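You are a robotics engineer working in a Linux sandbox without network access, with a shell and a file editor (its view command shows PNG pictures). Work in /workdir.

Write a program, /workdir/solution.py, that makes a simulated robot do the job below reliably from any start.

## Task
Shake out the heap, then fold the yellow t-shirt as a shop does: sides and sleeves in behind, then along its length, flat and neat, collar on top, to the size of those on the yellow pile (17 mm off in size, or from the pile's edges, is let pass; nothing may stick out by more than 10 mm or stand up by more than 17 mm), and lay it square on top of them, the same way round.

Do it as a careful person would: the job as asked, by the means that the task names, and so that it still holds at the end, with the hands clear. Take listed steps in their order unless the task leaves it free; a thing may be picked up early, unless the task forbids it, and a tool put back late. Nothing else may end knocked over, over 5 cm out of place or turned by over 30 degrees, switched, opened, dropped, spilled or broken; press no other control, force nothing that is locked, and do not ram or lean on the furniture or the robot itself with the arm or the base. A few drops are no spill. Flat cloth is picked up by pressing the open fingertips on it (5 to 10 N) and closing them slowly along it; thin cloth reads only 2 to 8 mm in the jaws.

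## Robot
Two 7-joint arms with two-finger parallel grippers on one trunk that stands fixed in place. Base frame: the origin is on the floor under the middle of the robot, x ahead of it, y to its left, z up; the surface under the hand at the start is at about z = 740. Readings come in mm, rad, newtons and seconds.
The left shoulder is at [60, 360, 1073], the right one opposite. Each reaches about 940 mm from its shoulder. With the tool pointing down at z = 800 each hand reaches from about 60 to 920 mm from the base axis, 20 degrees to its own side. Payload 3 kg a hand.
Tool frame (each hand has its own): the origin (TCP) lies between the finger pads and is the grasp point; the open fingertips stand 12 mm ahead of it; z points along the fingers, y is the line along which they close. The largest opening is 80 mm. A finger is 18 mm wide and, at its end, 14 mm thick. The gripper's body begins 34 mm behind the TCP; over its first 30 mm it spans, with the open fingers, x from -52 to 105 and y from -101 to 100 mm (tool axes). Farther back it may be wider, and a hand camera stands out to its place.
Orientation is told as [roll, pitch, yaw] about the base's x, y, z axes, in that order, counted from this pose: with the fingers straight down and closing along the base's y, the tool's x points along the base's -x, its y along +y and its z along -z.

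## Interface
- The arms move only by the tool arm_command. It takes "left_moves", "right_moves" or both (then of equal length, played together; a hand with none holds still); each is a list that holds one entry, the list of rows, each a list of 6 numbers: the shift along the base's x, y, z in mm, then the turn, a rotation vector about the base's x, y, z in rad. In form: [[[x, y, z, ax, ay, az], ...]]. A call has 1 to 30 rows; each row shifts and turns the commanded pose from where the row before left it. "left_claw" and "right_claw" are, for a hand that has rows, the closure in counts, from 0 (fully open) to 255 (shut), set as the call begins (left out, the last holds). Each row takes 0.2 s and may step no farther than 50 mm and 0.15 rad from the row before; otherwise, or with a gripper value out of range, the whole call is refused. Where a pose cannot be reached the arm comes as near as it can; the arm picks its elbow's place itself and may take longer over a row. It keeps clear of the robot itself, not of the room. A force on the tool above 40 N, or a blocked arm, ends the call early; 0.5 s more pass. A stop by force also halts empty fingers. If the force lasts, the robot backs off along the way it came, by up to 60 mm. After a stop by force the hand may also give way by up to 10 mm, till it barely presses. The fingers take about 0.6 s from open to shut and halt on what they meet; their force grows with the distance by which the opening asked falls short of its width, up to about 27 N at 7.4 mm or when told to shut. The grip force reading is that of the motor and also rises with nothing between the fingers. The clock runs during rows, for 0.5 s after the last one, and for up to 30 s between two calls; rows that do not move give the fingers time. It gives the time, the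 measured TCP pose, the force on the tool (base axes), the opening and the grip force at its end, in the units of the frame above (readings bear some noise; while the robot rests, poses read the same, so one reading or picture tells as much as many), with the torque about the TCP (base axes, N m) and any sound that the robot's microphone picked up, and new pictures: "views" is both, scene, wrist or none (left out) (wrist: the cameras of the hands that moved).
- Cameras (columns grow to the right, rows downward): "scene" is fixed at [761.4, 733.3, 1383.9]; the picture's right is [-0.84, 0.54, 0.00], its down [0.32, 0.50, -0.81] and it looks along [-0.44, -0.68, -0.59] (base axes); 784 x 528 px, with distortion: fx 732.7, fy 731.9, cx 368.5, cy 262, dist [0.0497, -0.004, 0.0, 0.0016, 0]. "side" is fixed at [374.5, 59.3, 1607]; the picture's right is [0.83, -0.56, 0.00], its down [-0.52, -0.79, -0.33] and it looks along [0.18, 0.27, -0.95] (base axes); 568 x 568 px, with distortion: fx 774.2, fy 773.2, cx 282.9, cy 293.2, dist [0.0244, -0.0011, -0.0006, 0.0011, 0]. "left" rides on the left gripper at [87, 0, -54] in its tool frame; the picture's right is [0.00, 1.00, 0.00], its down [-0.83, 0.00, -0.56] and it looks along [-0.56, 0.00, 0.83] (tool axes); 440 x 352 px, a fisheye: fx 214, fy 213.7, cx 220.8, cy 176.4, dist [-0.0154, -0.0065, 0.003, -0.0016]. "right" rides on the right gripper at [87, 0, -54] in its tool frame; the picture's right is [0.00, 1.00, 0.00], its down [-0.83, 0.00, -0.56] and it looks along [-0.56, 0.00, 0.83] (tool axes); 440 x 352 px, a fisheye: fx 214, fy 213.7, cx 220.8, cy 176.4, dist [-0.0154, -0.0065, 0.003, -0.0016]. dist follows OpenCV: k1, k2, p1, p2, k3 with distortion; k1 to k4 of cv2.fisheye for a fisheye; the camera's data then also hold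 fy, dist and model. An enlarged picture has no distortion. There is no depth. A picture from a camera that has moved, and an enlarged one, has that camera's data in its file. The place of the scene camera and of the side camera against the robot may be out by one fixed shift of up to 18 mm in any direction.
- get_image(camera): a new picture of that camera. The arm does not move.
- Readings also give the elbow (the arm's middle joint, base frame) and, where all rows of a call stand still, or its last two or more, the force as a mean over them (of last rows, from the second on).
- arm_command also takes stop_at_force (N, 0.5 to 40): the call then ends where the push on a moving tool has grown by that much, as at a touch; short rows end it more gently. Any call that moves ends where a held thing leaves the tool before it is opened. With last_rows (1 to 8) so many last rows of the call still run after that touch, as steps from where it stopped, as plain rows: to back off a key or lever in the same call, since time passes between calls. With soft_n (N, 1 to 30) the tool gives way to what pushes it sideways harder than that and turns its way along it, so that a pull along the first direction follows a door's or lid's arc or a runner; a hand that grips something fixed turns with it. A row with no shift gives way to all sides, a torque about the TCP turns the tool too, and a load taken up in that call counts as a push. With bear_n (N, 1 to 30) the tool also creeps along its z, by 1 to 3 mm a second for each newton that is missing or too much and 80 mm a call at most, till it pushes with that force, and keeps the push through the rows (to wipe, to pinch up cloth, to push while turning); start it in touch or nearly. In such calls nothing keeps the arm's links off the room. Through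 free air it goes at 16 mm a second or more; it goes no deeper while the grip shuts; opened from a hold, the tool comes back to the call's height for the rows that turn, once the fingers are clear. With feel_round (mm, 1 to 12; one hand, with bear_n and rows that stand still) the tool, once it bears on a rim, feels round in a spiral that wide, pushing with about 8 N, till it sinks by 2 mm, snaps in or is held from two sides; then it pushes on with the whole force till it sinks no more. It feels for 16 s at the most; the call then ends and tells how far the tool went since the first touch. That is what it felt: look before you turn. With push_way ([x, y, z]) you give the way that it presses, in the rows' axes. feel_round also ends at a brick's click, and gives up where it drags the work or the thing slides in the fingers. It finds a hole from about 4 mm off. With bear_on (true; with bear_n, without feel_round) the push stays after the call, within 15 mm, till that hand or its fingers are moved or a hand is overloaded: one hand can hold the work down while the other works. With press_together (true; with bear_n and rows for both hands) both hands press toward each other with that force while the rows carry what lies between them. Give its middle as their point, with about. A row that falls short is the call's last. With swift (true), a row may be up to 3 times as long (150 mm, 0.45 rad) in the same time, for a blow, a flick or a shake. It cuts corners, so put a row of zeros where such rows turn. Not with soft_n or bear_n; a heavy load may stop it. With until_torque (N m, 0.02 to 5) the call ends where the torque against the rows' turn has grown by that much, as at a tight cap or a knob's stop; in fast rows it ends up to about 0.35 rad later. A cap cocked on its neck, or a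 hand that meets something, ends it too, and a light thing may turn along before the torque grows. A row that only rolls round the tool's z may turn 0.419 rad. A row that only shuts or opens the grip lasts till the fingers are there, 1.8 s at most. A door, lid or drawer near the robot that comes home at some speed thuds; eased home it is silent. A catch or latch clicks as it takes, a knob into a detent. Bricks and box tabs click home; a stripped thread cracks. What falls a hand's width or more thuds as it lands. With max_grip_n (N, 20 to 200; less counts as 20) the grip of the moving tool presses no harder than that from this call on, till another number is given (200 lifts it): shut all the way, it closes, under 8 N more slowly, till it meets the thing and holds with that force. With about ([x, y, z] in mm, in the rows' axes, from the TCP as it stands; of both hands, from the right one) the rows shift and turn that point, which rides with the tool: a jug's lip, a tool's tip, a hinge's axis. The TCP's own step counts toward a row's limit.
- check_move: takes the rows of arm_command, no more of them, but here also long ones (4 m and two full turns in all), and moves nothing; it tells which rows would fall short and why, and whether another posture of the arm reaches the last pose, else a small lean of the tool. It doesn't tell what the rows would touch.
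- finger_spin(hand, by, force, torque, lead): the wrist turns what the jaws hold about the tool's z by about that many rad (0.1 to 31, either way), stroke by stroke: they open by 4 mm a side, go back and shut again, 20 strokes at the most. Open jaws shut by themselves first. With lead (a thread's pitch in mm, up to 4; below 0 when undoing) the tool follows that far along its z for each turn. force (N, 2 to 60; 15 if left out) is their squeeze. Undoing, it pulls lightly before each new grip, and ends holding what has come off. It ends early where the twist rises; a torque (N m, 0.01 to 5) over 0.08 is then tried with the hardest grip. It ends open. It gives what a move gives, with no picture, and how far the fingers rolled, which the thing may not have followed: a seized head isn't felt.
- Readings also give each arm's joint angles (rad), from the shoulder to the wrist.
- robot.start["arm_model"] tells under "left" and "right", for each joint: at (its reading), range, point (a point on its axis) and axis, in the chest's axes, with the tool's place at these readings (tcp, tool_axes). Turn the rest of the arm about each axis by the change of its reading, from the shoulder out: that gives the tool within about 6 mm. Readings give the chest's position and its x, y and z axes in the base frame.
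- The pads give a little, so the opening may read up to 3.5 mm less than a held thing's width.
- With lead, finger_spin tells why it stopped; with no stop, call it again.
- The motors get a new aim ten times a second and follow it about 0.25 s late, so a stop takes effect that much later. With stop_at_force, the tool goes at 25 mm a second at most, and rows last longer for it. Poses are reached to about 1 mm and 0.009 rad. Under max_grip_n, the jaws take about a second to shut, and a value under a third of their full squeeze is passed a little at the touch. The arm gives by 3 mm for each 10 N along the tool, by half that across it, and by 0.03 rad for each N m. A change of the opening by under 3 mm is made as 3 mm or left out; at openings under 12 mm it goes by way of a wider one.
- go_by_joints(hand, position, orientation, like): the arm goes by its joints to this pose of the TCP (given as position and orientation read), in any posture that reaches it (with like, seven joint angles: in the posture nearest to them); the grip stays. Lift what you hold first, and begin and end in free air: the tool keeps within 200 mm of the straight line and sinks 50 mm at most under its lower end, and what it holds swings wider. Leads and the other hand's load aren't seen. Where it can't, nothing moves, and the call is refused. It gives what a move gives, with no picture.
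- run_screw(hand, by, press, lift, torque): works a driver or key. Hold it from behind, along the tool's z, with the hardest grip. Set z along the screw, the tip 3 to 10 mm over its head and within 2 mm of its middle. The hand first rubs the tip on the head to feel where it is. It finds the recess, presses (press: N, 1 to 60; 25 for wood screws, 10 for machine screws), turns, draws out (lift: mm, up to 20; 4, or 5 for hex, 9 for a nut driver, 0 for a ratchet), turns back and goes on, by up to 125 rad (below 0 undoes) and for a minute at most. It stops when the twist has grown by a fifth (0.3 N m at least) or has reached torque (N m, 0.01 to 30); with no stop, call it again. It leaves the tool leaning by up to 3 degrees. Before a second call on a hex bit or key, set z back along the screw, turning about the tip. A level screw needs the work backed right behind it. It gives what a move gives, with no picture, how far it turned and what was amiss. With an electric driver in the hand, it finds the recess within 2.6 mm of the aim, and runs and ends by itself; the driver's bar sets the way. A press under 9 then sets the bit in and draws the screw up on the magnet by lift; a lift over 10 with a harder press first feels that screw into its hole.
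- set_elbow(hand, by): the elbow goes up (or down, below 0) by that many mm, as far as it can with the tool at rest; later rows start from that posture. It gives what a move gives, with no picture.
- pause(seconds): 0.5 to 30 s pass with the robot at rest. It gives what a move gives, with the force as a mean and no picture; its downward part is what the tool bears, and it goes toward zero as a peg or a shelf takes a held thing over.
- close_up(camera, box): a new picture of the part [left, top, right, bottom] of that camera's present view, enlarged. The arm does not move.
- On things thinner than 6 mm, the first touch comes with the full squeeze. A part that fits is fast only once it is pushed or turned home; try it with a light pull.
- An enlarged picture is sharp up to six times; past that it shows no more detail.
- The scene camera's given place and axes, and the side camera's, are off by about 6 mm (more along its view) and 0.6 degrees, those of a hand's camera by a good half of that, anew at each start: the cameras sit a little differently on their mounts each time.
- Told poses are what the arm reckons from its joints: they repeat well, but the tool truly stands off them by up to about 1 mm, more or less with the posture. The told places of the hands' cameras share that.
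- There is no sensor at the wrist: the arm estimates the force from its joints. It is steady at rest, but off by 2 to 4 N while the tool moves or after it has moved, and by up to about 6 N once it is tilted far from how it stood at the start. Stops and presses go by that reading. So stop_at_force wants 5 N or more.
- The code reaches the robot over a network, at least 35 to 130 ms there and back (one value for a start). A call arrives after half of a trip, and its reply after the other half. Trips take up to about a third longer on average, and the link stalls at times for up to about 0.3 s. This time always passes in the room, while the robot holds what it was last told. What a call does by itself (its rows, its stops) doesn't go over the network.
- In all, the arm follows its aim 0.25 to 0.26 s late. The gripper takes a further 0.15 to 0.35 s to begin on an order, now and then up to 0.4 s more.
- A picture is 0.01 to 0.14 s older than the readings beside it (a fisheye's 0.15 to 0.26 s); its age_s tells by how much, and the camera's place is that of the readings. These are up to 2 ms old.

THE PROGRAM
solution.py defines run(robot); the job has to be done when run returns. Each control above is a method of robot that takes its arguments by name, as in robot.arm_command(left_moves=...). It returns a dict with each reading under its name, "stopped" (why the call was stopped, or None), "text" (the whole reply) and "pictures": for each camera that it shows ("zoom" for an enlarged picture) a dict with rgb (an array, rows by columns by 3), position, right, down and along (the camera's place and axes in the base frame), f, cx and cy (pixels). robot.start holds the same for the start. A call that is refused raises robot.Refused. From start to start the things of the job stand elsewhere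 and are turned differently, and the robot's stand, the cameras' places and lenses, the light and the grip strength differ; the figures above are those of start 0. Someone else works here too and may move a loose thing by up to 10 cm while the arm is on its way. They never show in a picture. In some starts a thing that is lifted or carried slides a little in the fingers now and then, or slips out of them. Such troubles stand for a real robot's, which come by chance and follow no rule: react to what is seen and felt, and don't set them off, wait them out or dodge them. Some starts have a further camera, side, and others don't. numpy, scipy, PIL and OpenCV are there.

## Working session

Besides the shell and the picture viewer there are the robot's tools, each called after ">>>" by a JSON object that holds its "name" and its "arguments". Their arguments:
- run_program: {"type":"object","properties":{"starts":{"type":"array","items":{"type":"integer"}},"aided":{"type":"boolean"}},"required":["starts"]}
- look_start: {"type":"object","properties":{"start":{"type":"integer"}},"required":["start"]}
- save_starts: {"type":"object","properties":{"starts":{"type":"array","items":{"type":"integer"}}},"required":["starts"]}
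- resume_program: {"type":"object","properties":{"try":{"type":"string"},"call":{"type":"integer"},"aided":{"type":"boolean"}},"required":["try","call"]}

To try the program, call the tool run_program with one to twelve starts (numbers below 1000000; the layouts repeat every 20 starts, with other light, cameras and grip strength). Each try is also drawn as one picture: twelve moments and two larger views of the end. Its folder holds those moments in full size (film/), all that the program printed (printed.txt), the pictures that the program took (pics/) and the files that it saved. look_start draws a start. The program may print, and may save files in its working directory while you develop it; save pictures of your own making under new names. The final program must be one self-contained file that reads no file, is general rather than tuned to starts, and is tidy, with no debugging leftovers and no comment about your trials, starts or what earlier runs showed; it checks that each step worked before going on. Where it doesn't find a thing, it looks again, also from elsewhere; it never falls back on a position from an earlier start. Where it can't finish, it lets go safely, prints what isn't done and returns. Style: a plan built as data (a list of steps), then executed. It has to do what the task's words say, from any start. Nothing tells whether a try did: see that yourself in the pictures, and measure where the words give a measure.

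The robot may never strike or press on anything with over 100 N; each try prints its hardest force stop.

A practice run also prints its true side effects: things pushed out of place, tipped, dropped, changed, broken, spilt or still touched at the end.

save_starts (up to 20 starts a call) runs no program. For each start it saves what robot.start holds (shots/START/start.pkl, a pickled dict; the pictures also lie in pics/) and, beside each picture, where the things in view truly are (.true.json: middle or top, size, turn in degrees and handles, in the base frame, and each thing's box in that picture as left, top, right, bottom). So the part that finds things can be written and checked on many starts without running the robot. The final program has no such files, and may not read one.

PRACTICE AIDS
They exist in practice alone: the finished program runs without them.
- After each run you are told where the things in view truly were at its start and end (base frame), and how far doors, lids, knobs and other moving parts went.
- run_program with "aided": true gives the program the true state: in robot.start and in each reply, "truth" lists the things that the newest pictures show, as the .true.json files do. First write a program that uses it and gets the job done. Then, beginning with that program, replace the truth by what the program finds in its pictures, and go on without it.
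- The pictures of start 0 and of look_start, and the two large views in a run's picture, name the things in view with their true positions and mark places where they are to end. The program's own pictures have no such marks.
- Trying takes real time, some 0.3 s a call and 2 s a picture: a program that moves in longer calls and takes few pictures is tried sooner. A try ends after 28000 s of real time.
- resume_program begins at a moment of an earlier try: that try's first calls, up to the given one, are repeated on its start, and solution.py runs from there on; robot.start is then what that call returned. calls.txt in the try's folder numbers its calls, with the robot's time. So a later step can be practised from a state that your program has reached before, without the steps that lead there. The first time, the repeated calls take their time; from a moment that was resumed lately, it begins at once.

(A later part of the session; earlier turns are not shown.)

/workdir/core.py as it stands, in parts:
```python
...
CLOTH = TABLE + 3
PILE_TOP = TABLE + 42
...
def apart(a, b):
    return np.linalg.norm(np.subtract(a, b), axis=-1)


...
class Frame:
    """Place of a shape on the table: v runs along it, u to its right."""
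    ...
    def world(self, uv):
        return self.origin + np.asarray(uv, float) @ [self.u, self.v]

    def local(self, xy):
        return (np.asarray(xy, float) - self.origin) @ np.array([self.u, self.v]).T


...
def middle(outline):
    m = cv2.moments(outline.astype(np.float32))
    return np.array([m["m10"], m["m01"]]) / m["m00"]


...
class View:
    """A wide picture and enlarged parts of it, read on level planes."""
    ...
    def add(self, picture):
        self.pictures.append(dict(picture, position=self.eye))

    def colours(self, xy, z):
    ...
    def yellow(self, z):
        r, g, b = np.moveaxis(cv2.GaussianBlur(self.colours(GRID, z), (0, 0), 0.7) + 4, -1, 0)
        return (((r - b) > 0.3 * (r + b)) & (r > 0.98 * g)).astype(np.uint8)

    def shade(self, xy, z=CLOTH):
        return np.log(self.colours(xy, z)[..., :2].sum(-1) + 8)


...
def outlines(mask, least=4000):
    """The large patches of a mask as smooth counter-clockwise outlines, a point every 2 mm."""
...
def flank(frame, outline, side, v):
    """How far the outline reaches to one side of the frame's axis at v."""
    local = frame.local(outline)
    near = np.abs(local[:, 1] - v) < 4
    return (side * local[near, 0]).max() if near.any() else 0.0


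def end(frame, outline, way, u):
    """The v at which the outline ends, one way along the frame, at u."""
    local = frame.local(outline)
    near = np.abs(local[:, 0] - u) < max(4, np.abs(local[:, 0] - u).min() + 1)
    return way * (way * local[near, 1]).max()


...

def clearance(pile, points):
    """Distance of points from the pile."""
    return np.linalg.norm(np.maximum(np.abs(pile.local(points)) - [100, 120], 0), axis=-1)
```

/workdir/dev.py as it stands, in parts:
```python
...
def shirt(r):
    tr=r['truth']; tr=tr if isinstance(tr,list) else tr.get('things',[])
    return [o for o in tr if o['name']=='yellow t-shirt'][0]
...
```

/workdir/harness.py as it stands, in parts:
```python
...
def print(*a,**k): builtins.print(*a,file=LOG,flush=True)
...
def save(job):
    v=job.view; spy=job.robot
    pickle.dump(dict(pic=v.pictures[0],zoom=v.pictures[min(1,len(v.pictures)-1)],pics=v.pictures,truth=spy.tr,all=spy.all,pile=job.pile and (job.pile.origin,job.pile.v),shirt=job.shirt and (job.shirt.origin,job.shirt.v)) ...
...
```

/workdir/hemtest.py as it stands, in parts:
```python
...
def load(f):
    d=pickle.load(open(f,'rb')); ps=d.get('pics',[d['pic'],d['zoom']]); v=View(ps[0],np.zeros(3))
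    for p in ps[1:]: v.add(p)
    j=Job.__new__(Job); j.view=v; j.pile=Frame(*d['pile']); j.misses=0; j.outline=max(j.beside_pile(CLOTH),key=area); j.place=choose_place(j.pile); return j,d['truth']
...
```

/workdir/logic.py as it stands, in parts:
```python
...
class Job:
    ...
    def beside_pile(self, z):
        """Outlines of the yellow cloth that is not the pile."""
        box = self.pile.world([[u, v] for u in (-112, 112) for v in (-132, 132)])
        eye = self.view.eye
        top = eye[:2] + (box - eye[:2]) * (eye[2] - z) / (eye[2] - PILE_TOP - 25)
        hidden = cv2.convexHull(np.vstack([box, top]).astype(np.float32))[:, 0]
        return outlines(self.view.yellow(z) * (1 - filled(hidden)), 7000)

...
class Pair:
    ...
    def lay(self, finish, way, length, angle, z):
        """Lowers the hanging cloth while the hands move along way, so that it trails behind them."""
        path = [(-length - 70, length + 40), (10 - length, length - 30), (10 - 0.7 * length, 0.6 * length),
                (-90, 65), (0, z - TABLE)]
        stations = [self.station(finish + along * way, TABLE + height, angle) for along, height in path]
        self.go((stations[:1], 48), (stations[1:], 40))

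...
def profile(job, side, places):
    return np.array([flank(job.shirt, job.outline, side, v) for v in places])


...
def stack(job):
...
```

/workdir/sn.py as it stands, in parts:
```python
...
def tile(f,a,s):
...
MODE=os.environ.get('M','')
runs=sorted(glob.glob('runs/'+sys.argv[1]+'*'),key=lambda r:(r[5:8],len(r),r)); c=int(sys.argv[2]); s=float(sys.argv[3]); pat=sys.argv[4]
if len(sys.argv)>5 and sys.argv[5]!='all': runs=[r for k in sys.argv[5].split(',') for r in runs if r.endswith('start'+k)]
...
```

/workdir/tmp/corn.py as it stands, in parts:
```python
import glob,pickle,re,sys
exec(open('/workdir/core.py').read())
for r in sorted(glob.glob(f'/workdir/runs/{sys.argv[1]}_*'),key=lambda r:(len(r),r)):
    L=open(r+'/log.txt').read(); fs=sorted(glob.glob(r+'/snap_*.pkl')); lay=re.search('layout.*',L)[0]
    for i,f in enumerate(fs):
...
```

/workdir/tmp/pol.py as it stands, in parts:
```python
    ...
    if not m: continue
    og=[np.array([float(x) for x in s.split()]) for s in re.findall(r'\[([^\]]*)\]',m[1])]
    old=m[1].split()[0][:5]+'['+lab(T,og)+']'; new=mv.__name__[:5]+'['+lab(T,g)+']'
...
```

View /workdir/tmp/m.png

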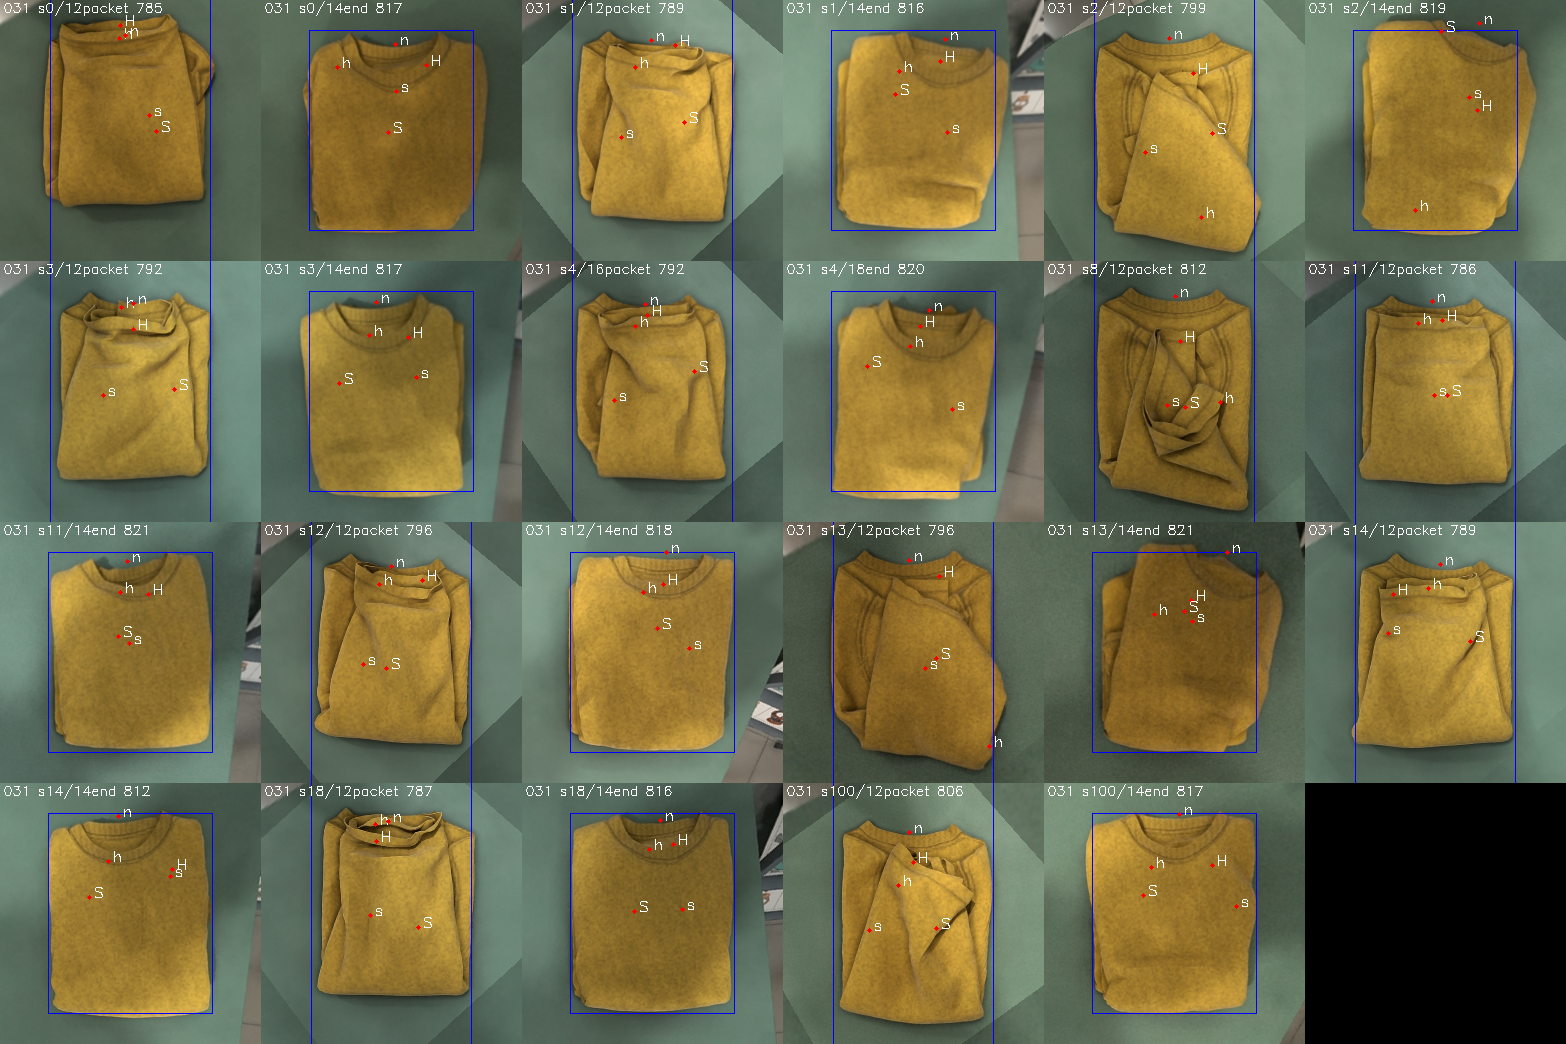

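```bash
cd /workdir && cat > tmp/skew.py <<'E'
import glob,pickle,re,sys
exec(open('/workdir/core.py').read()); P={}; exec(open('/workdir/logic.py').read())
def mk(ps):
    v=View(ps[0],np.zeros(3))
    for p in ps[1:]: v.add(p)
    return v
class J(Job):
    def __init__(s): pass
R=[]
for r in sorted(sum([glob.glob(f'/workdir/runs/{a}_*') for a in sys.argv[1:]],[]),key=lambda r:(r[14:17],len(r),r)):
    L=open(r+'/log.txt').read(); fs=sorted(glob.glob(r+'/snap_*.pkl')); lay=re.search('layout.*',L); lay=lay[0] if lay else ''
    if 'single' in lay: continue
    for i,f in enumerate(fs):
        if 'packet' in f and i+2<len(fs) and 'end' in fs[i+2]:
            a,b,c=[pickle.load(open(x,'rb')) for x in (fs[i-1],f,fs[i+2])]
            j=J(); j.pile=Frame(*a['pile']); j.shirt=Frame(*a['shirt']); j.view=mk(a['pics']); j.outline=max(j.beside_pile(CLOTH),key=area)
            pl=np.arange(30,390,20); mid=(profile(j,1,pl)-profile(j,-1,pl))/2; ax=np.polyfit(pl,mid,1); up=np.polyfit(pl[9:],mid[9:],1)
            strip=Frame(j.shirt.world([ax[1],0]),j.shirt.v+ax[0]*j.shirt.u)
            j.view=mk(b['pics']); o=j.outline=max(j.beside_pile(752),key=area); j.shirt=pk=Frame(middle(o),strip.v)
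            pl=np.arange(-80,70,10); m=(profile(j,1,pl)-profile(j,-1,pl))/2; sh=np.median(m); al=np.polyfit(pl[2:],m[2:],1)[0]
            dv=end(pk,o,-1,sh+64)-end(pk,o,-1,sh-64); dv2=end(pk,o,-1,sh+40)-end(pk,o,-1,sh-40)
            v0=end(pk,o,-1,sh); cr=[flank(pk,o,s,v0+14)-s*sh for s in(1,-1)]
            pile=Frame(*c['pile']); v=mk(c['pics']); o2=min(outlines(v.yellow(PILE_TOP+10)),key=lambda o:apart(middle(o),pile.origin))
            pl=np.arange(-90,80,10); f1,f2=[np.array([flank(pile,o2,s,x) for x in pl]) for s in(1,-1)]; g=np.polyfit(pl,(f1-f2)/2,1)
            nk=pile.local(c['truth']['neck'][:2])[0]; nk0=pk.local(b['truth']['neck'][:2])[0]-sh
            ops=re.findall(r'o(\d+\.\d) \|r .* o(\d+\.\d)',L.split('SNAP %d pile'%int(fs[i+1].split('snap_')[1][:2]))[1])[1]
            print('%-12s'%r[14:].replace('start','s'),'chest-strip %5.1f pkaxis %5.1f crease %5.1f %5.1f corners %3d %3d nk0 %3d| final slope %5.1f off %3d neck %3d'%(200*(up[0]-ax[0]),200*al,dv*200/128,dv2*200/80,*cr,nk0,200*g[0],g[1],nk),ops,lay[9:50])
            R.append([200*(up[0]-ax[0]),200*al,dv*200/128,dv2*200/80,cr[0]-cr[1],nk0,float(ops[0])-float(ops[1]),200*g[0],g[1],nk+nk0])
R=np.array(R); np.set_printoptions(precision=2,suppress=True,linewidth=200); print(R.mean(0),R.std(0)); print(np.corrcoef(R.T)[-3:]); np.save('/workdir/tmp/skew.npy',R)
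E
python3 tmp/skew.py 025 027 031
```

```text
025_s0       chest-strip   2.1 pkaxis   5.2 crease  -5.9  -5.8 corners  90  92 nk0  -6| final slope  18.4 off   5 neck  22 ('6.5', '6.2') {}
025_s1       chest-strip   5.0 pkaxis  20.5 crease  -8.4  -9.5 corners  84 100 nk0   6| final slope   0.7 off   6 neck  -3 ('8.4', '6.7') {'lay': (16, 16, 45, 46, 10, 16)}
025_s2       chest-strip   0.7 pkaxis   5.6 crease  -1.4  -2.6 corners  81  91 nk0   0| final slope  -4.0 off   0 neck  -5 ('9.2', '7.8') {}
025_s3       chest-strip   3.3 pkaxis  11.6 crease  -5.6  -0.4 corners  79  96 nk0   6| final slope -10.1 off   5 neck -23 ('8.3', '4.6') {'lay': (16, 16, 45, 46, 10, 16)}
025_s4       chest-strip  -0.8 pkaxis  -6.1 crease  -5.8  -5.4 corners  87  88 nk0 -13| final slope  10.7 off   2 neck  12 ('7.0', '7.4') {}
025_s7       chest-strip  -3.0 pkaxis   0.2 crease  -1.8  -3.3 corners  88  86 nk0   0| final slope   4.8 off   1 neck  -7 ('8.2', '6.8') {}
025_s8       chest-strip   5.4 pkaxis   9.4 crease   4.2   6.6 corners  90  98 nk0  -2| final slope  -9.1 off   0 neck  -8 ('7.1', '7.1') {'lay': (16, 16, 45, 46, 10, 16), 'hhalf'
025_s11      chest-strip   7.9 pkaxis  11.3 crease  -3.9  -3.9 corners  82  93 nk0   0| final slope  -7.4 off   2 neck -14 ('7.9', '4.3')  {'hhalf': 78}
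025_s12      chest-strip  -0.4 pkaxis   3.6 crease  -2.4  -5.3 corners  86  89 nk0 -11| final slope   1.1 off   0 neck   2 ('7.8', '8.4')  {'hhalf': 78}
025_s14      chest-strip   7.8 pkaxis  24.0 crease -16.6 -18.6 corners  79 100 nk0   7| final slope   0.2 off   8 neck   1 ('6.1', '7.1')  {}
025_s18      chest-strip   6.3 pkaxis   7.8 crease   0.9   5.0 corners  84  91 nk0   0| final slope -12.2 off  -2 neck  -7 ('7.2', '6.5')  {'lay': (16, 16, 45, 46, 10, 16), 'hhalf
027_s100     chest-strip   4.4 pkaxis   8.3 crease -13.1 -15.5 corners  90  95 nk0  -3| final slope -10.3 off  -1 neck  16 ('6.5', '6.5') 0 {'srise': -10}
027_s103     chest-strip  -1.7 pkaxis  -1.1 crease  -1.6  -0.5 corners  99  96 nk0   0| final slope   4.7 off   0 neck  -5 ('6.5', '5.5') 3 {'hhalf': 73}
027_s105     chest-strip  -2.9 pkaxis   7.6 crease  -8.5 -14.9 corners  97  93 nk0   8| final slope   4.8 off   0 neck -13 ('6.8', '7.1') 5 {'srise': -10}
027_s106     chest-strip   2.1 pkaxis   5.1 crease   3.5   9.1 corners  86  93 nk0  -6| final slope  -0.6 off   1 neck   4 ('6.9', '4.8') 6 {'hhalf': 73}
027_s107     chest-strip  -7.6 pkaxis  -5.1 crease  -0.7  -5.2 corners  93  76 nk0  -2| final slope  -1.3 off  -5 neck   2 ('7.0', '4.9') 7 {'srise': -10, 'hhalf': 73}
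027_s107     chest-strip  -3.7 pkaxis  -3.7 crease -17.2 -27.8 corners  93  85 nk0 -11| final slope   0.1 off   1 neck  20 ('6.7', '6.4') 7 {'srise': -10, 'hhalf': 73}
027_s109     chest-strip  -3.8 pkaxis   2.5 crease  -1.7  -0.7 corners  92  96 nk0   0| final slope   5.9 off   5 neck   1 ('8.1', '7.0') 9 {}
027_s110     chest-strip  -4.4 pkaxis  -2.7 crease  -1.0   1.6 corners  91  83 nk0 -13| final slope  14.4 off   0 neck  27 ('7.1', '5.5') 0 {}
027_s113     chest-strip  -0.9 pkaxis   3.0 crease  -5.7  -5.1 corners  94  98 nk0  -4| final slope  -7.3 off   1 neck  18 ('6.5', '8.4') 3 {'srise': -10, 'hhalf': 73}
027_s115     chest-strip   4.2 pkaxis   5.0 crease  -3.8  -3.7 corners  95 100 nk0 -16| final slope  -8.6 off   0 neck  14 ('6.8', '7.2') 5 {'srise': -10}
027_s116     chest-strip  -0.9 pkaxis   6.1 crease -10.2  -7.7 corners  86  87 nk0   2| final slope  -2.9 off   3 neck   3 ('4.8', '4.8') 6 {'hhalf': 73}
027_s117     chest-strip   1.9 pkaxis   1.6 crease  -6.8  -6.8 corners  89  90 nk0   3| final slope   4.0 off   4 neck   5 ('8.8', '6.2') 7 {}
027_s119     chest-strip   4.0 pkaxis  26.0 crease  -7.7  -5.7 corners  79  93 nk0  -6| final slope  -0.6 off   0 neck  18 ('6.6', '6.4') 9 {}
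031_s0       chest-strip  -5.5 pkaxis  19.1 crease   4.4  -2.7 corners  90  91 nk0   4| final slope   9.3 off   3 neck   6 ('7.8', '5.3') {'hfin': -12}
031_s1       chest-strip  -6.1 pkaxis   0.4 crease  -4.8  -7.3 corners  81  72 nk0  -5| final slope  16.6 off   5 neck  34 ('8.2', '6.5') {'hfin': -27}
031_s3       chest-strip   3.3 pkaxis   1.1 crease   7.9  12.4 corners  81  87 nk0  -1| final slope  -8.3 off  -7 neck -16 ('7.1', '6.9') {'hfin': -12, 'pat': (44, (-82, -38, 2, 4
031_s4       chest-strip  -8.0 pkaxis   4.3 crease -15.2 -10.1 corners  83  63 nk0  -5| final slope  11.9 off   1 neck  19 ('7.2', '3.1') {'hfin': -27, 'pat': (44, (-82, -38, 2, 4
031_s11      chest-strip   3.6 pkaxis   5.6 crease  -5.6  -4.8 corners  82  87 nk0  -4| final slope  -4.9 off   0 neck  -3 ('8.2', '5.9')  {'hfin': -12}
031_s12      chest-strip   4.0 pkaxis   6.7 crease -12.5 -13.8 corners  79  87 nk0  -2| final slope   8.7 off   0 neck  21 ('7.3', '7.6')  {'hfin': -27}
031_s14      chest-strip   6.4 pkaxis  -1.3 crease   6.9  11.8 corners  89  92 nk0   5| final slope  -4.9 off  -2 neck -13 ('7.8', '6.8')  {'hfin': -12, 'pat': (44, (-82, -38, 2, 
031_s18      chest-strip   4.6 pkaxis   5.2 crease   0.4  -0.9 corners  81  90 nk0 -10| final slope   2.4 off   2 neck  13 ('5.3', '6.5')  {'hfin': -27, 'pat': (44, (-82, -38, 2, 
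[ 0.85  5.84 -4.36 -4.43 -3.13 -2.61  0.92  0.82  1.33  1.96] [ 4.44  7.65  6.29  8.29  8.74  6.43  1.44  8.13  3.31 11.26]
[[-0.58 -0.2  -0.18 -0.24  0.48 -0.18  0.1   1.    0.39  0.62]
 [ 0.02  0.38 -0.44 -0.4  -0.3   0.21  0.1   0.39  1.    0.37]
 [-0.36  0.07 -0.51 -0.51  0.31 -0.22 -0.13  0.62  0.37  1.  ]]
```

```bash
cd /workdir && for s in 3 4 14 18 100 11 12; do echo -n "s$s: "; grep -E "\|r \[ *[0-9]+ +-?[0-9]+ +80[0-9]\] .* o(3[56]|5[56])" runs/031_start$s/log.txt | grep -v '|l' | sed -E 's/.* (80[0-9])\] F\[.* (-?[0-9]+)\].*/\1:\2/' | tr '\n' ' '; echo; done; python3 stv.py 031 end
```

```text
s3: 805:3 805:6 806:6 806:3 806:6 806:8 804:4 805:7 
s4: 805:6 805:4 806:6 805:5 805:5 806:5 805:5 804:4 
s14: 805:1 804:4 805:5 805:2 805:3 806:3 805:3 805:3 
s18: 805:1 805:2 806:1 805:4 807:5 806:4 805:4 806:4 
s100: 804:4 805:6 804:4 804:2 807:5 807:4 804:4 804:2 
s11: 806:2 806:3 807:3 806:4 808:5 808:4 
s12: 806:4 806:2 808:5 807:7 808:6 807:6 
runs/031_start0/st_15end.pkl truth 817.0 pct [805. 817. 822. 825.] conf 0.79
runs/031_start1/st_15end.pkl truth 816.0 pct [788. 796. 801. 812.] conf 0.53
runs/031_start100/st_15end.pkl truth 817.0 pct [795. 803. 810. 813.] conf 0.68
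runs/031_start11/st_15end.pkl truth 821.0 pct [787. 795. 802. 807.] conf 0.69
runs/031_start12/st_15end.pkl truth 818.0 pct [795. 803. 810. 814.] conf 0.8
runs/031_start13/st_15end.pkl truth 821.0 pct [791. 806. 811. 817.] conf 0.58
runs/031_start14/st_15end.pkl truth 812.0 pct [780. 791. 797. 812.] conf 0.5
runs/031_start18/st_15end.pkl truth 816.0 pct [795. 803. 811. 814.] conf 0.81
runs/031_start2/st_15end.pkl truth 819.0 pct [787. 796. 805. 812.] conf 0.76
runs/031_start3/st_15end.pkl truth 817.0 pct [779. 794. 801. 809.] conf 0.79
runs/031_start4/st_19end.pkl truth 820.0 pct [786. 800. 807. 816.] conf 0.78
```

View /workdir/tmp/m.png

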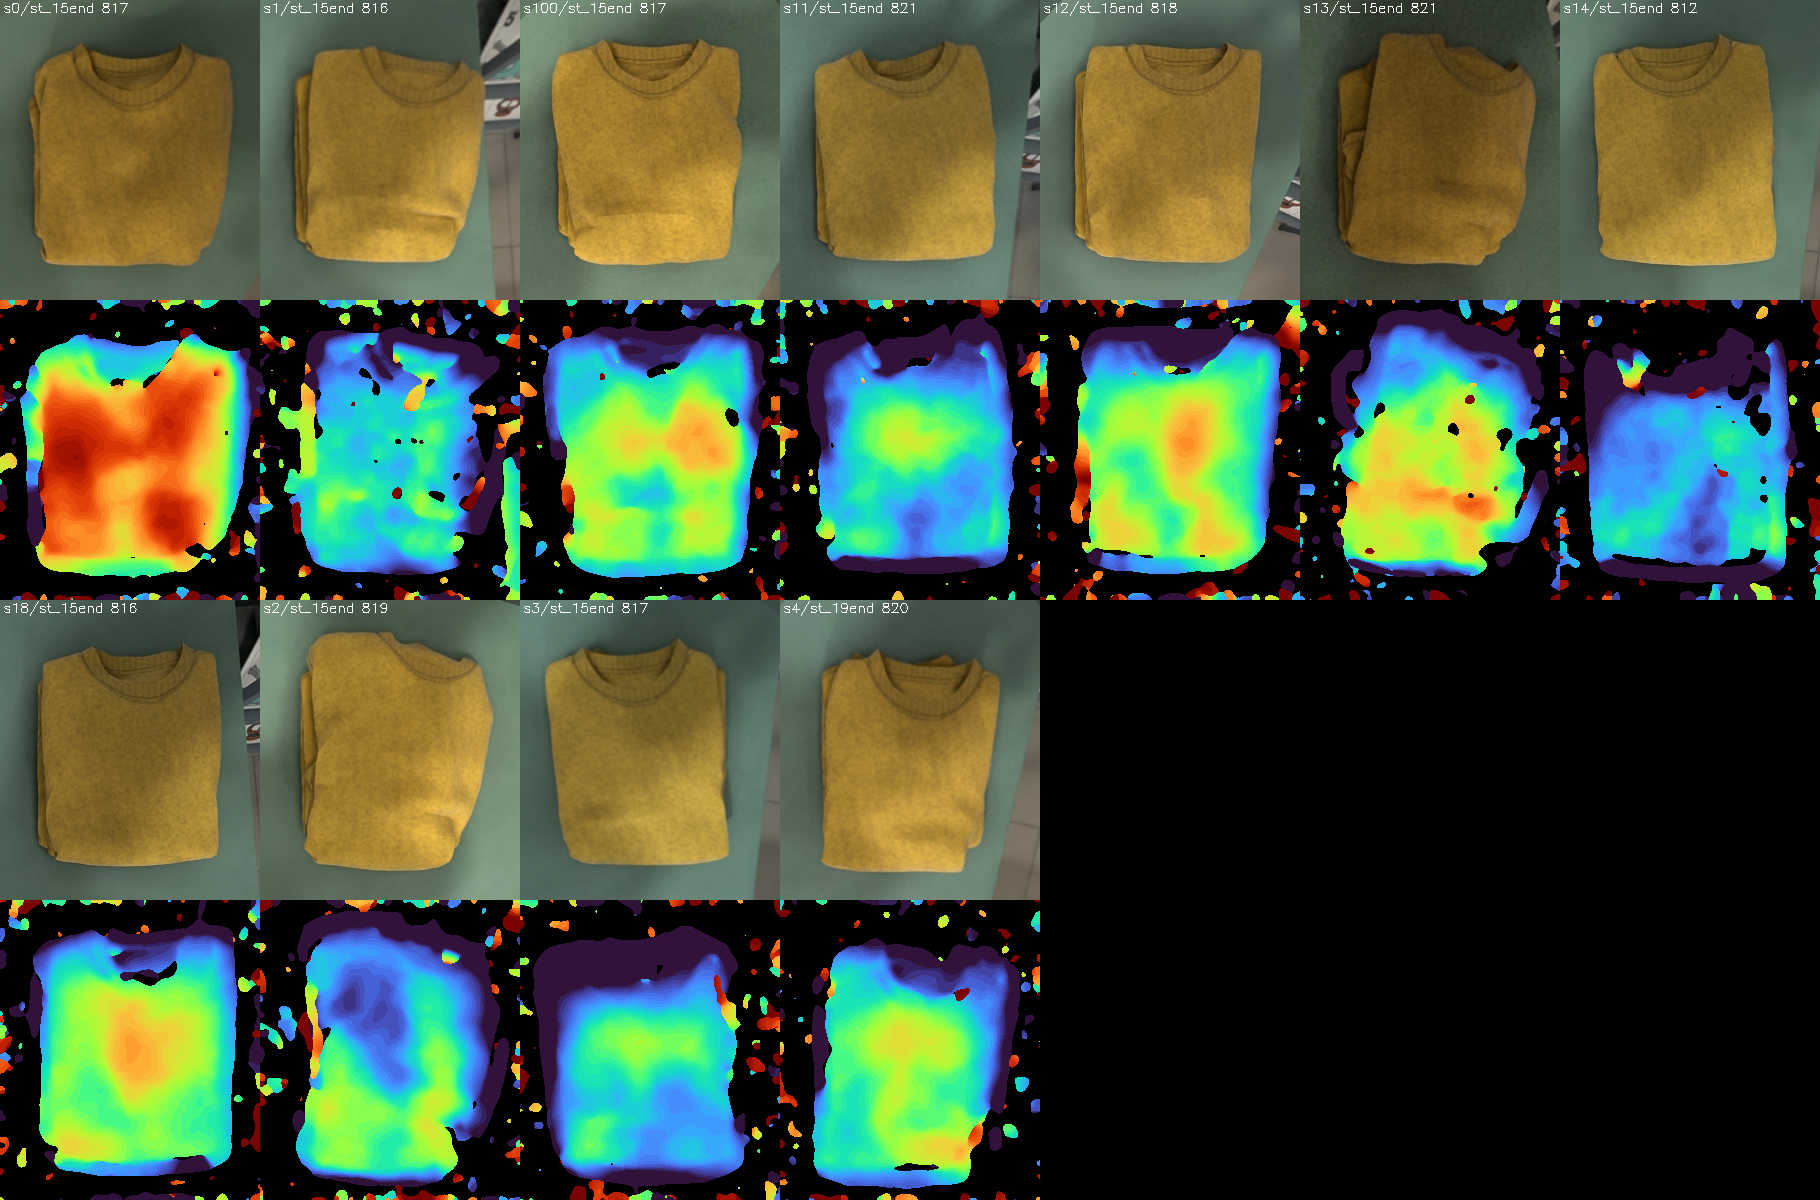

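```bash
cd /workdir && cat > tmp/edge.py <<'E'
import glob,pickle,re,sys
exec(open('/workdir/core.py').read())
def mk(ps):
    v=View(ps[0],np.zeros(3))
    for p in ps[1:]: v.add(p)
    return v
T=[]
for f in sorted(sum([glob.glob(f'/workdir/runs/{a}_*/snap_*end.pkl') for a in sys.argv[1:]],[])):
    c=pickle.load(open(f,'rb')); pile=Frame(*c['pile']); v=mk(c['pics'])
    uv=np.stack(np.meshgrid(np.arange(-125,125,1.),np.arange(130,-130,-1.)),-1)
    s=v.shade(pile.world(uv),792); s=cv2.GaussianBlur(s,(0,0),sigmaX=.8,sigmaY=3)
    d=np.zeros_like(s); d[:,2:-2]=s[:,4:]-s[:,:-4]; d[:,125:]*=-1
    im=cv2.cvtColor(np.clip(128+d*500,0,255).astype('u1'),cv2.COLOR_GRAY2BGR)
    cv2.putText(im,f[14:-7].replace('_start',' s').replace('snap_',''),(60,130),0,.5,(0,0,255),1); T.append(im)
n=7; T+=[T[0]*0]*(-len(T)%n); cv2.imwrite('/workdir/tmp/m.png',np.vstack([np.hstack(T[i:i+n]) for i in range(0,len(T),n)]))
E
python3 tmp/edge.py 027 029 030 031
```

```text
(no output)
```

View /workdir/tmp/m.png

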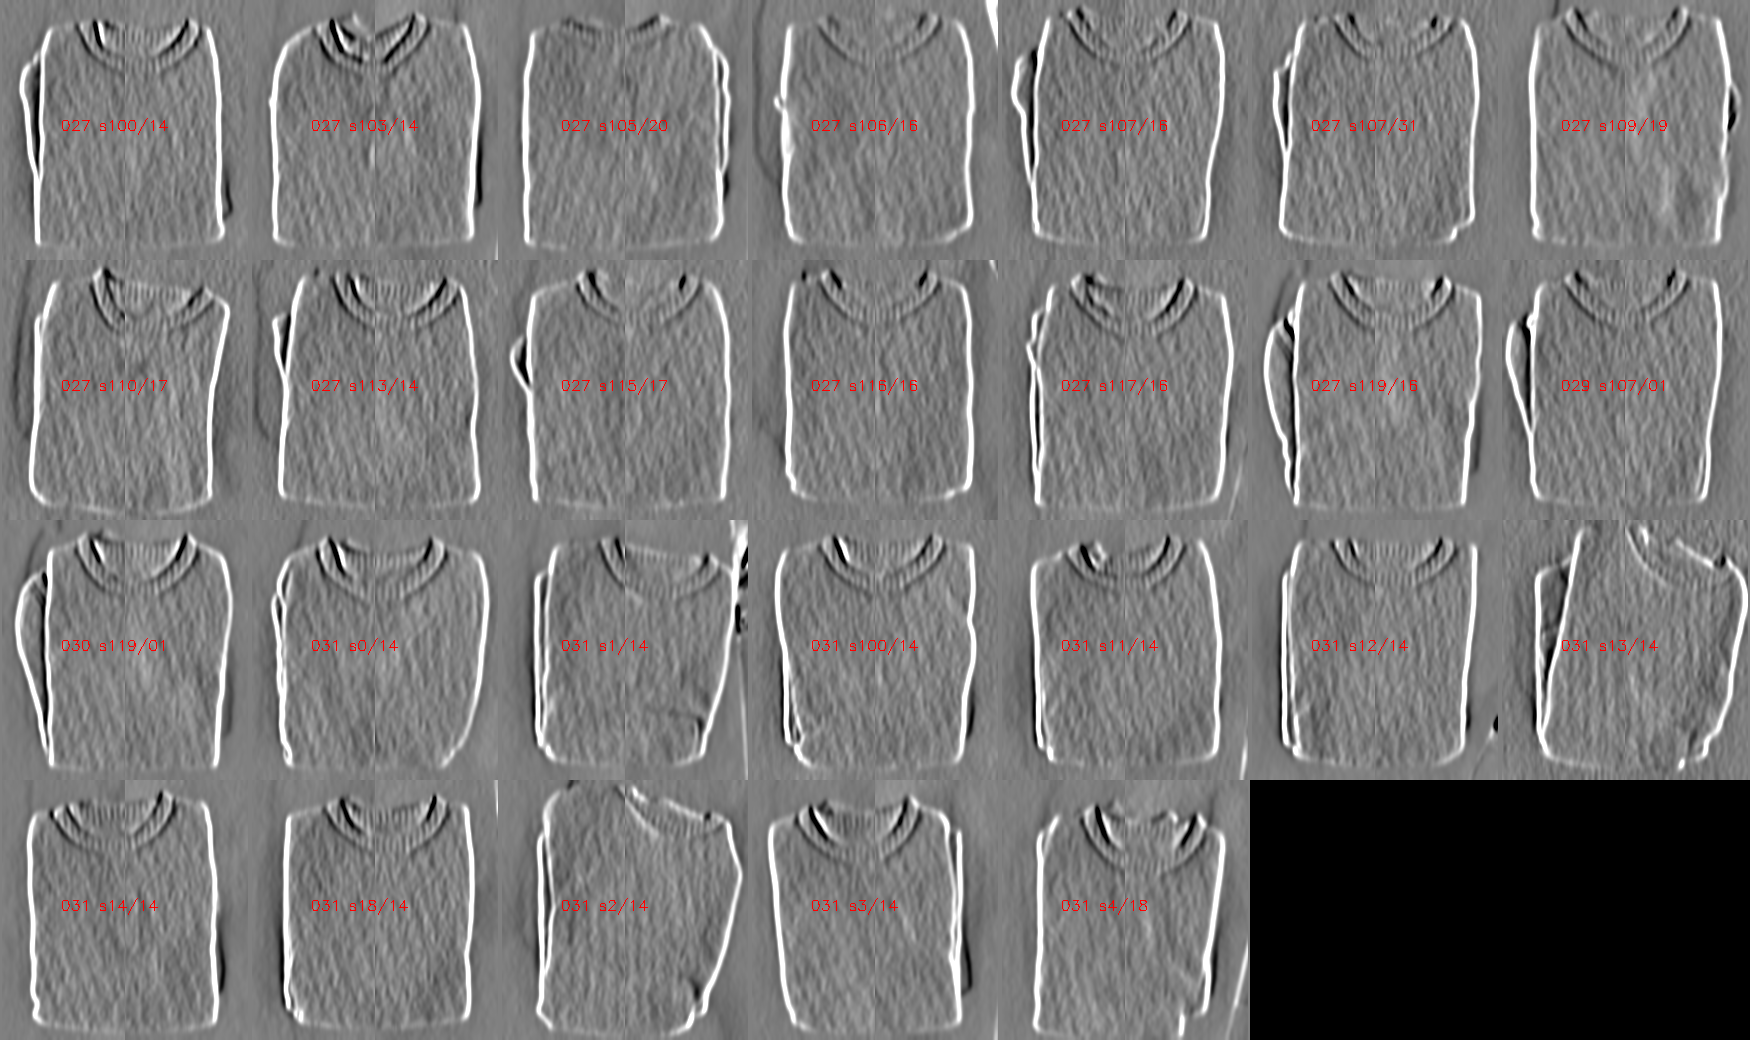

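```bash
cd /workdir && python3 - <<'E'
s=open('core.py').read()
s=s.replace('''def clearance(pile''','''def top_edge(view, frame, side, places, z):
    """How far the uppermost layer reaches to one side at these v: where the shade first drops."""
    u = np.arange(58.0, 130.0, 0.5)
    shade = np.mean([view.shade(frame.world(np.stack(np.meshgrid(side * u, places + dv), -1)), z)
                     for dv in range(-4, 5)], 0)
    drop = uniform_filter1d(shade[:, :-8] - shade[:, 8:], 3, axis=1)
    peaks = (drop[:, :-1] > 0.13) & (drop[:, :-1] >= drop[:, 1:])
    return median_filter(np.where(peaks.any(1), u[4 + peaks.argmax(1)], u[-1]), 3)


def clearance(pile''')
open('core.py','w').write(s)
E
cat > tmp/score.py <<'E'
import glob,pickle,re,sys
exec(open('/workdir/core.py').read())
def mk(ps):
    v=View(ps[0],np.zeros(3))
    for p in ps[1:]: v.add(p)
    return v
T=[]
for f in sorted(sum([glob.glob(f'/workdir/runs/{a}_*/snap_*end.pkl') for a in sys.argv[1:]],[])):
    c=pickle.load(open(f,'rb')); pile=Frame(*c['pile']); v=mk(c['pics']); z=792
    o=min(outlines(v.yellow(z)),key=lambda o:apart(middle(o),pile.origin)); loc=pile.local(o); pl=np.arange(-90,61,5.)
    uv=np.stack(np.meshgrid(np.arange(-125,125,1.),np.arange(130,-130,-1.)),-1); im=np.clip(v.colours(pile.world(uv),z)*1.2,0,255).astype('u1')[:,:,::-1].copy(); s=''
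    for side in(-1,1):
        sil=np.array([flank(pile,o,side,x) for x in pl]); top=np.minimum(top_edge(v,pile,side,pl,z),sil)
        for a,b,x in zip(top,sil,pl): cv2.circle(im,(int(125+side*a),int(130-x)),1,(0,0,255),-1)
        ledge=((sil-top)*(sil>91)).max(); s+=' | top %3d..%3d med %3d sil %3d ledge %2d'%(top.min(),top.max(),np.median(top),(side*loc[:,0]).max(),ledge)
    name=f[14:-7].replace('_start',' s').replace('snap_',''); t=c['truth']
    print('%-12s'%name,s,'| v %4d %3d'%(loc[:,1].min(),loc[:,1].max()),t and pile.local(np.array(t['corners'])[:,:2]).round().astype(int)[:,0].tolist())
    cv2.putText(im,name,(60,130),0,.5,(255,255,255),1); T.append(im)
n=7; T=T[-28:]; T+=[T[0]*0]*(-len(T)%n); cv2.imwrite('/workdir/tmp/m.png',np.vstack([np.hstack(T[i:i+n]) for i in range(0,len(T),n)]))
E
python3 tmp/score.py 025 027 031
```

```text
025 s0/14     | top  83.. 93 med  84 sil  94 ledge 11 | top  90..106 med  97 sil 115 ledge  9 | v -114 115 [-86, 86, 93, -74]
025 s1/14     | top  81.. 87 med  84 sil  88 ledge  0 | top  91.. 99 med  94 sil 106 ledge 11 | v -116 107 [93, 87, -77, -86]
025 s11/14    | top  77..100 med  90 sil 100 ledge  0 | top  95..100 med  97 sil 100 ledge  0 | v -112 105 [-81, 90, 91, -104]
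025 s12/14    | top  86.. 95 med  91 sil  95 ledge  0 | top  88.. 95 med  92 sil  95 ledge  0 | v -116 106 [-86, 84, 90, -77]
025 s14/14    | top  79.. 87 med  82 sil  87 ledge  0 | top 101..106 med 103 sil 106 ledge  0 | v -119 111 [-79, 93, 96, -88]
025 s18/16    | top  77..100 med  90 sil 100 ledge  0 | top  86.. 91 med  88 sil  92 ledge  0 | v -119 110 [-71, 93, 82, -94]
025 s2/14     | top  79.. 94 med  88 sil  94 ledge  0 | top  85.. 95 med  90 sil  96 ledge  2 | v -112 111 [86, 85, -93, -79]
025 s3/14     | top  84.. 97 med  91 sil  97 ledge  0 | top 101..105 med 102 sil 105 ledge  0 | v -115 113 [-77, 108, 95, -89]
025 s4/14     | top  84.. 87 med  87 sil  87 ledge  0 | top  82.. 99 med  90 sil  99 ledge  0 | v -121  98 [-90, 83, 92, -76]
025 s7/16     | top  85..102 med  93 sil 102 ledge  0 | top  83.. 91 med  85 sil 110 ledge 23 | v -119 105 [79, 71, -100, -83]
025 s8/14     | top  85.. 95 med  91 sil  95 ledge  0 | top  87.. 97 med  91 sil  98 ledge  7 | v -112 111 [91, 72, -95, -88]
027 s100/14   | top  82.. 88 med  83 sil 103 ledge 20 | top  90.. 94 med  92 sil  96 ledge  0 | v -117 108 [-87, 94, 86, -72]
027 s103/14   | top  97..102 med  99 sil 102 ledge  0 | top  93..101 med  97 sil 101 ledge  0 | v -114 112 [-98, 84, 87, -84]
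027 s105/20   | top  97..100 med  98 sil 100 ledge  0 | top  90.. 94 med  92 sil 101 ledge  9 | v -118 112 [-89, 82, 72, -91]
027 s106/16   | top  87.. 91 med  90 sil  96 ledge  5 | top  90.. 96 med  93 sil  96 ledge  0 | v -114 114 [90, 84, -86, -77]
027 s107/16   | top  86.. 92 med  89 sil 111 ledge 22 | top  80.. 96 med  87 sil  96 ledge  0 | v -114 114 [69, 91, -77, -89]
027 s107/31   | top  82.. 93 med  85 sil  99 ledge 15 | top  94..100 med  95 sil 100 ledge  0 | v -114 112 [93, 89, -70, -90]
027 s109/19   | top  89.. 93 med  91 sil  93 ledge  0 | top  93..102 med  99 sil 111 ledge 10 | v -114 118 [-86, 85, 88, -88]
027 s110/17   | top  82.. 93 med  88 sil  94 ledge  0 | top  82.. 98 med  84 sil  99 ledge  0 | v -123 117 [80, 102, -72, -89]
027 s113/14   | top  83.. 94 med  89 sil  99 ledge 15 | top  93..101 med  98 sil 101 ledge  0 | v -115 114 [93, 79, -71, -91]
027 s115/17   | top  92.. 98 med  95 sil 112 ledge 15 | top  97..102 med 100 sil 102 ledge  0 | v -117 114 [-91, 93, 85, -93]
027 s116/16   | top  83.. 89 med  86 sil  89 ledge  0 | top  92.. 95 med  94 sil  95 ledge  0 | v -111 115 [91, 91, -86, -85]
027 s117/16   | top  82.. 92 med  84 sil  95 ledge 10 | top  93..104 med  98 sil 104 ledge  0 | v -119 112 [-89, 82, 94, -73]
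027 s119/16   | top  76.. 80 med  78 sil 108 ledge 29 | top  89..103 med  96 sil 103 ledge  1 | v -118 114 [-79, 86, 106, -72]
031 s0/14     | top  87.. 95 med  91 sil 101 ledge 11 | top  86..109 med 104 sil 109 ledge  0 | v -118 108 [-85, 60, 110, -73]
031 s1/14     | top  76.. 85 med  78 sil  88 ledge  0 | top  78..106 med  99 sil 106 ledge  0 | v -114 109 [62, 112, -71, -73]
031 s100/14   | top  73.. 97 med  89 sil  97 ledge  1 | top  86.. 97 med  94 sil  97 ledge  0 | v -118 111 [-71, 80, 99, -89]
031 s11/14    | top  76.. 91 med  87 sil  91 ledge  0 | top  87.. 92 med  90 sil  92 ledge  0 | v -113 109 [-77, 79, 75, -93]
031 s12/14    | top  77.. 86 med  83 sil  92 ledge 14 | top  85.. 97 med  90 sil  98 ledge  0 | v -114 108 [-69, 83, 99, -75]
031 s13/14    | top  60.. 88 med  75 sil  88 ledge  0 | top  82..119 med 106 sil 119 ledge  1 | v -117 121 [47, 124, -47, -87]
031 s14/14    | top  89.. 95 med  92 sil  95 ledge  0 | top  85.. 90 med  88 sil  90 ledge  0 | v -120 113 [-90, 81, 75, -93]
031 s18/14    | top  79.. 89 med  88 sil  90 ledge  0 | top  90.. 95 med  93 sil  95 ledge  0 | v -117 109 [88, 94, -83, -73]
031 s2/14     | top  72.. 84 med  75 sil  86 ledge  0 | top  80..113 med 103 sil 113 ledge  0 | v -124 121 [49, 112, -68, -77]
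031 s3/14     | top  87..103 med  96 sil 103 ledge  0 | top  72.. 81 med  78 sil  84 ledge  0 | v -121 108 [-79, 81, 64, -105]
031 s4/18     | top  84.. 88 med  85 sil  89 ledge  0 | top  81.. 95 med  86 sil  95 ledge  0 | v -125 100 [-89, 53, 98, -68]
```

View /workdir/tmp/m.png

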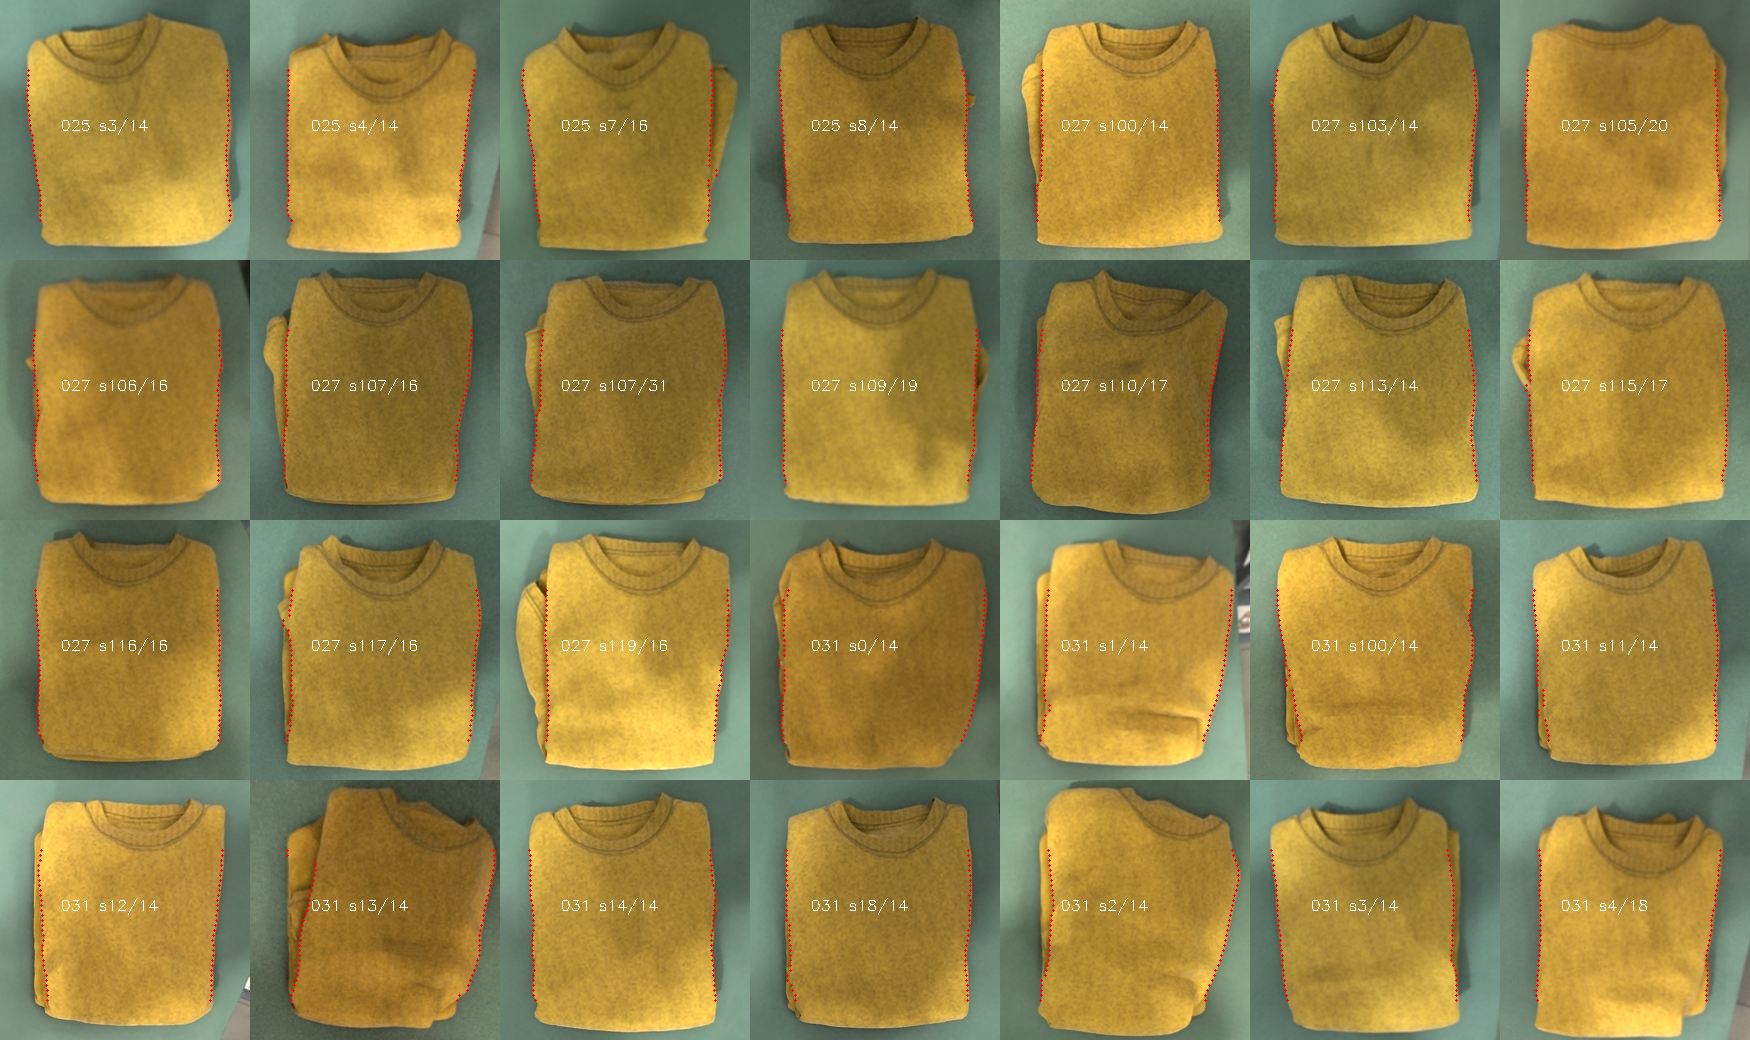

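```bash
cd /workdir && cat > tmp/seq.py <<'E'
import sys,re,glob,os
a=sys.argv[1:]; sys.argv=['x','none','1','3','u']
src=open('/workdir/sn.py').read().split("runs=sorted")[0]; exec(src)
rows=[]; s=float(a[2]); first=len(a)>3
for k in a[1].split(','):
    r=f'runs/{a[0]}_start{k}'; L=open(r+'/log.txt').read().split('\n'); row=[]; on=first; last=None
    for l in L:
        if l.startswith('SNAP') and l.split()[2]=='u': last=int(l.split()[1])
        if l.startswith('MOVE take_off'): on=True; continue
        if on and (l.startswith('MOVE') or l.startswith('FACE False')):
            im=tile(r+f'/snap_{last:02d}u.pkl',[230,850,80,760],s)
            cv2.putText(im,l.split()[1],(3,28),0,.5,(0,255,255),1)
            for g in re.findall(r'\[([^\]]*)\]',l):
                p=np.array(g.split(),float); cv2.circle(im,(int((760-p[1])/s),int((850-p[0])/s)),4,(255,0,0),2)
            row.append(im)
    for i in range(0,len(row),8): rows.append(row[i:i+8])
im=np.vstack([np.hstack(r+[r[0]*0]*(8-len(r))) for r in rows]); print(im.shape); cv2.imwrite('tmp/m.png',im)
E
python3 tmp/seq.py 027 107,109,110,115,119 3.3
```

```text
(1692, 1656, 3)
```

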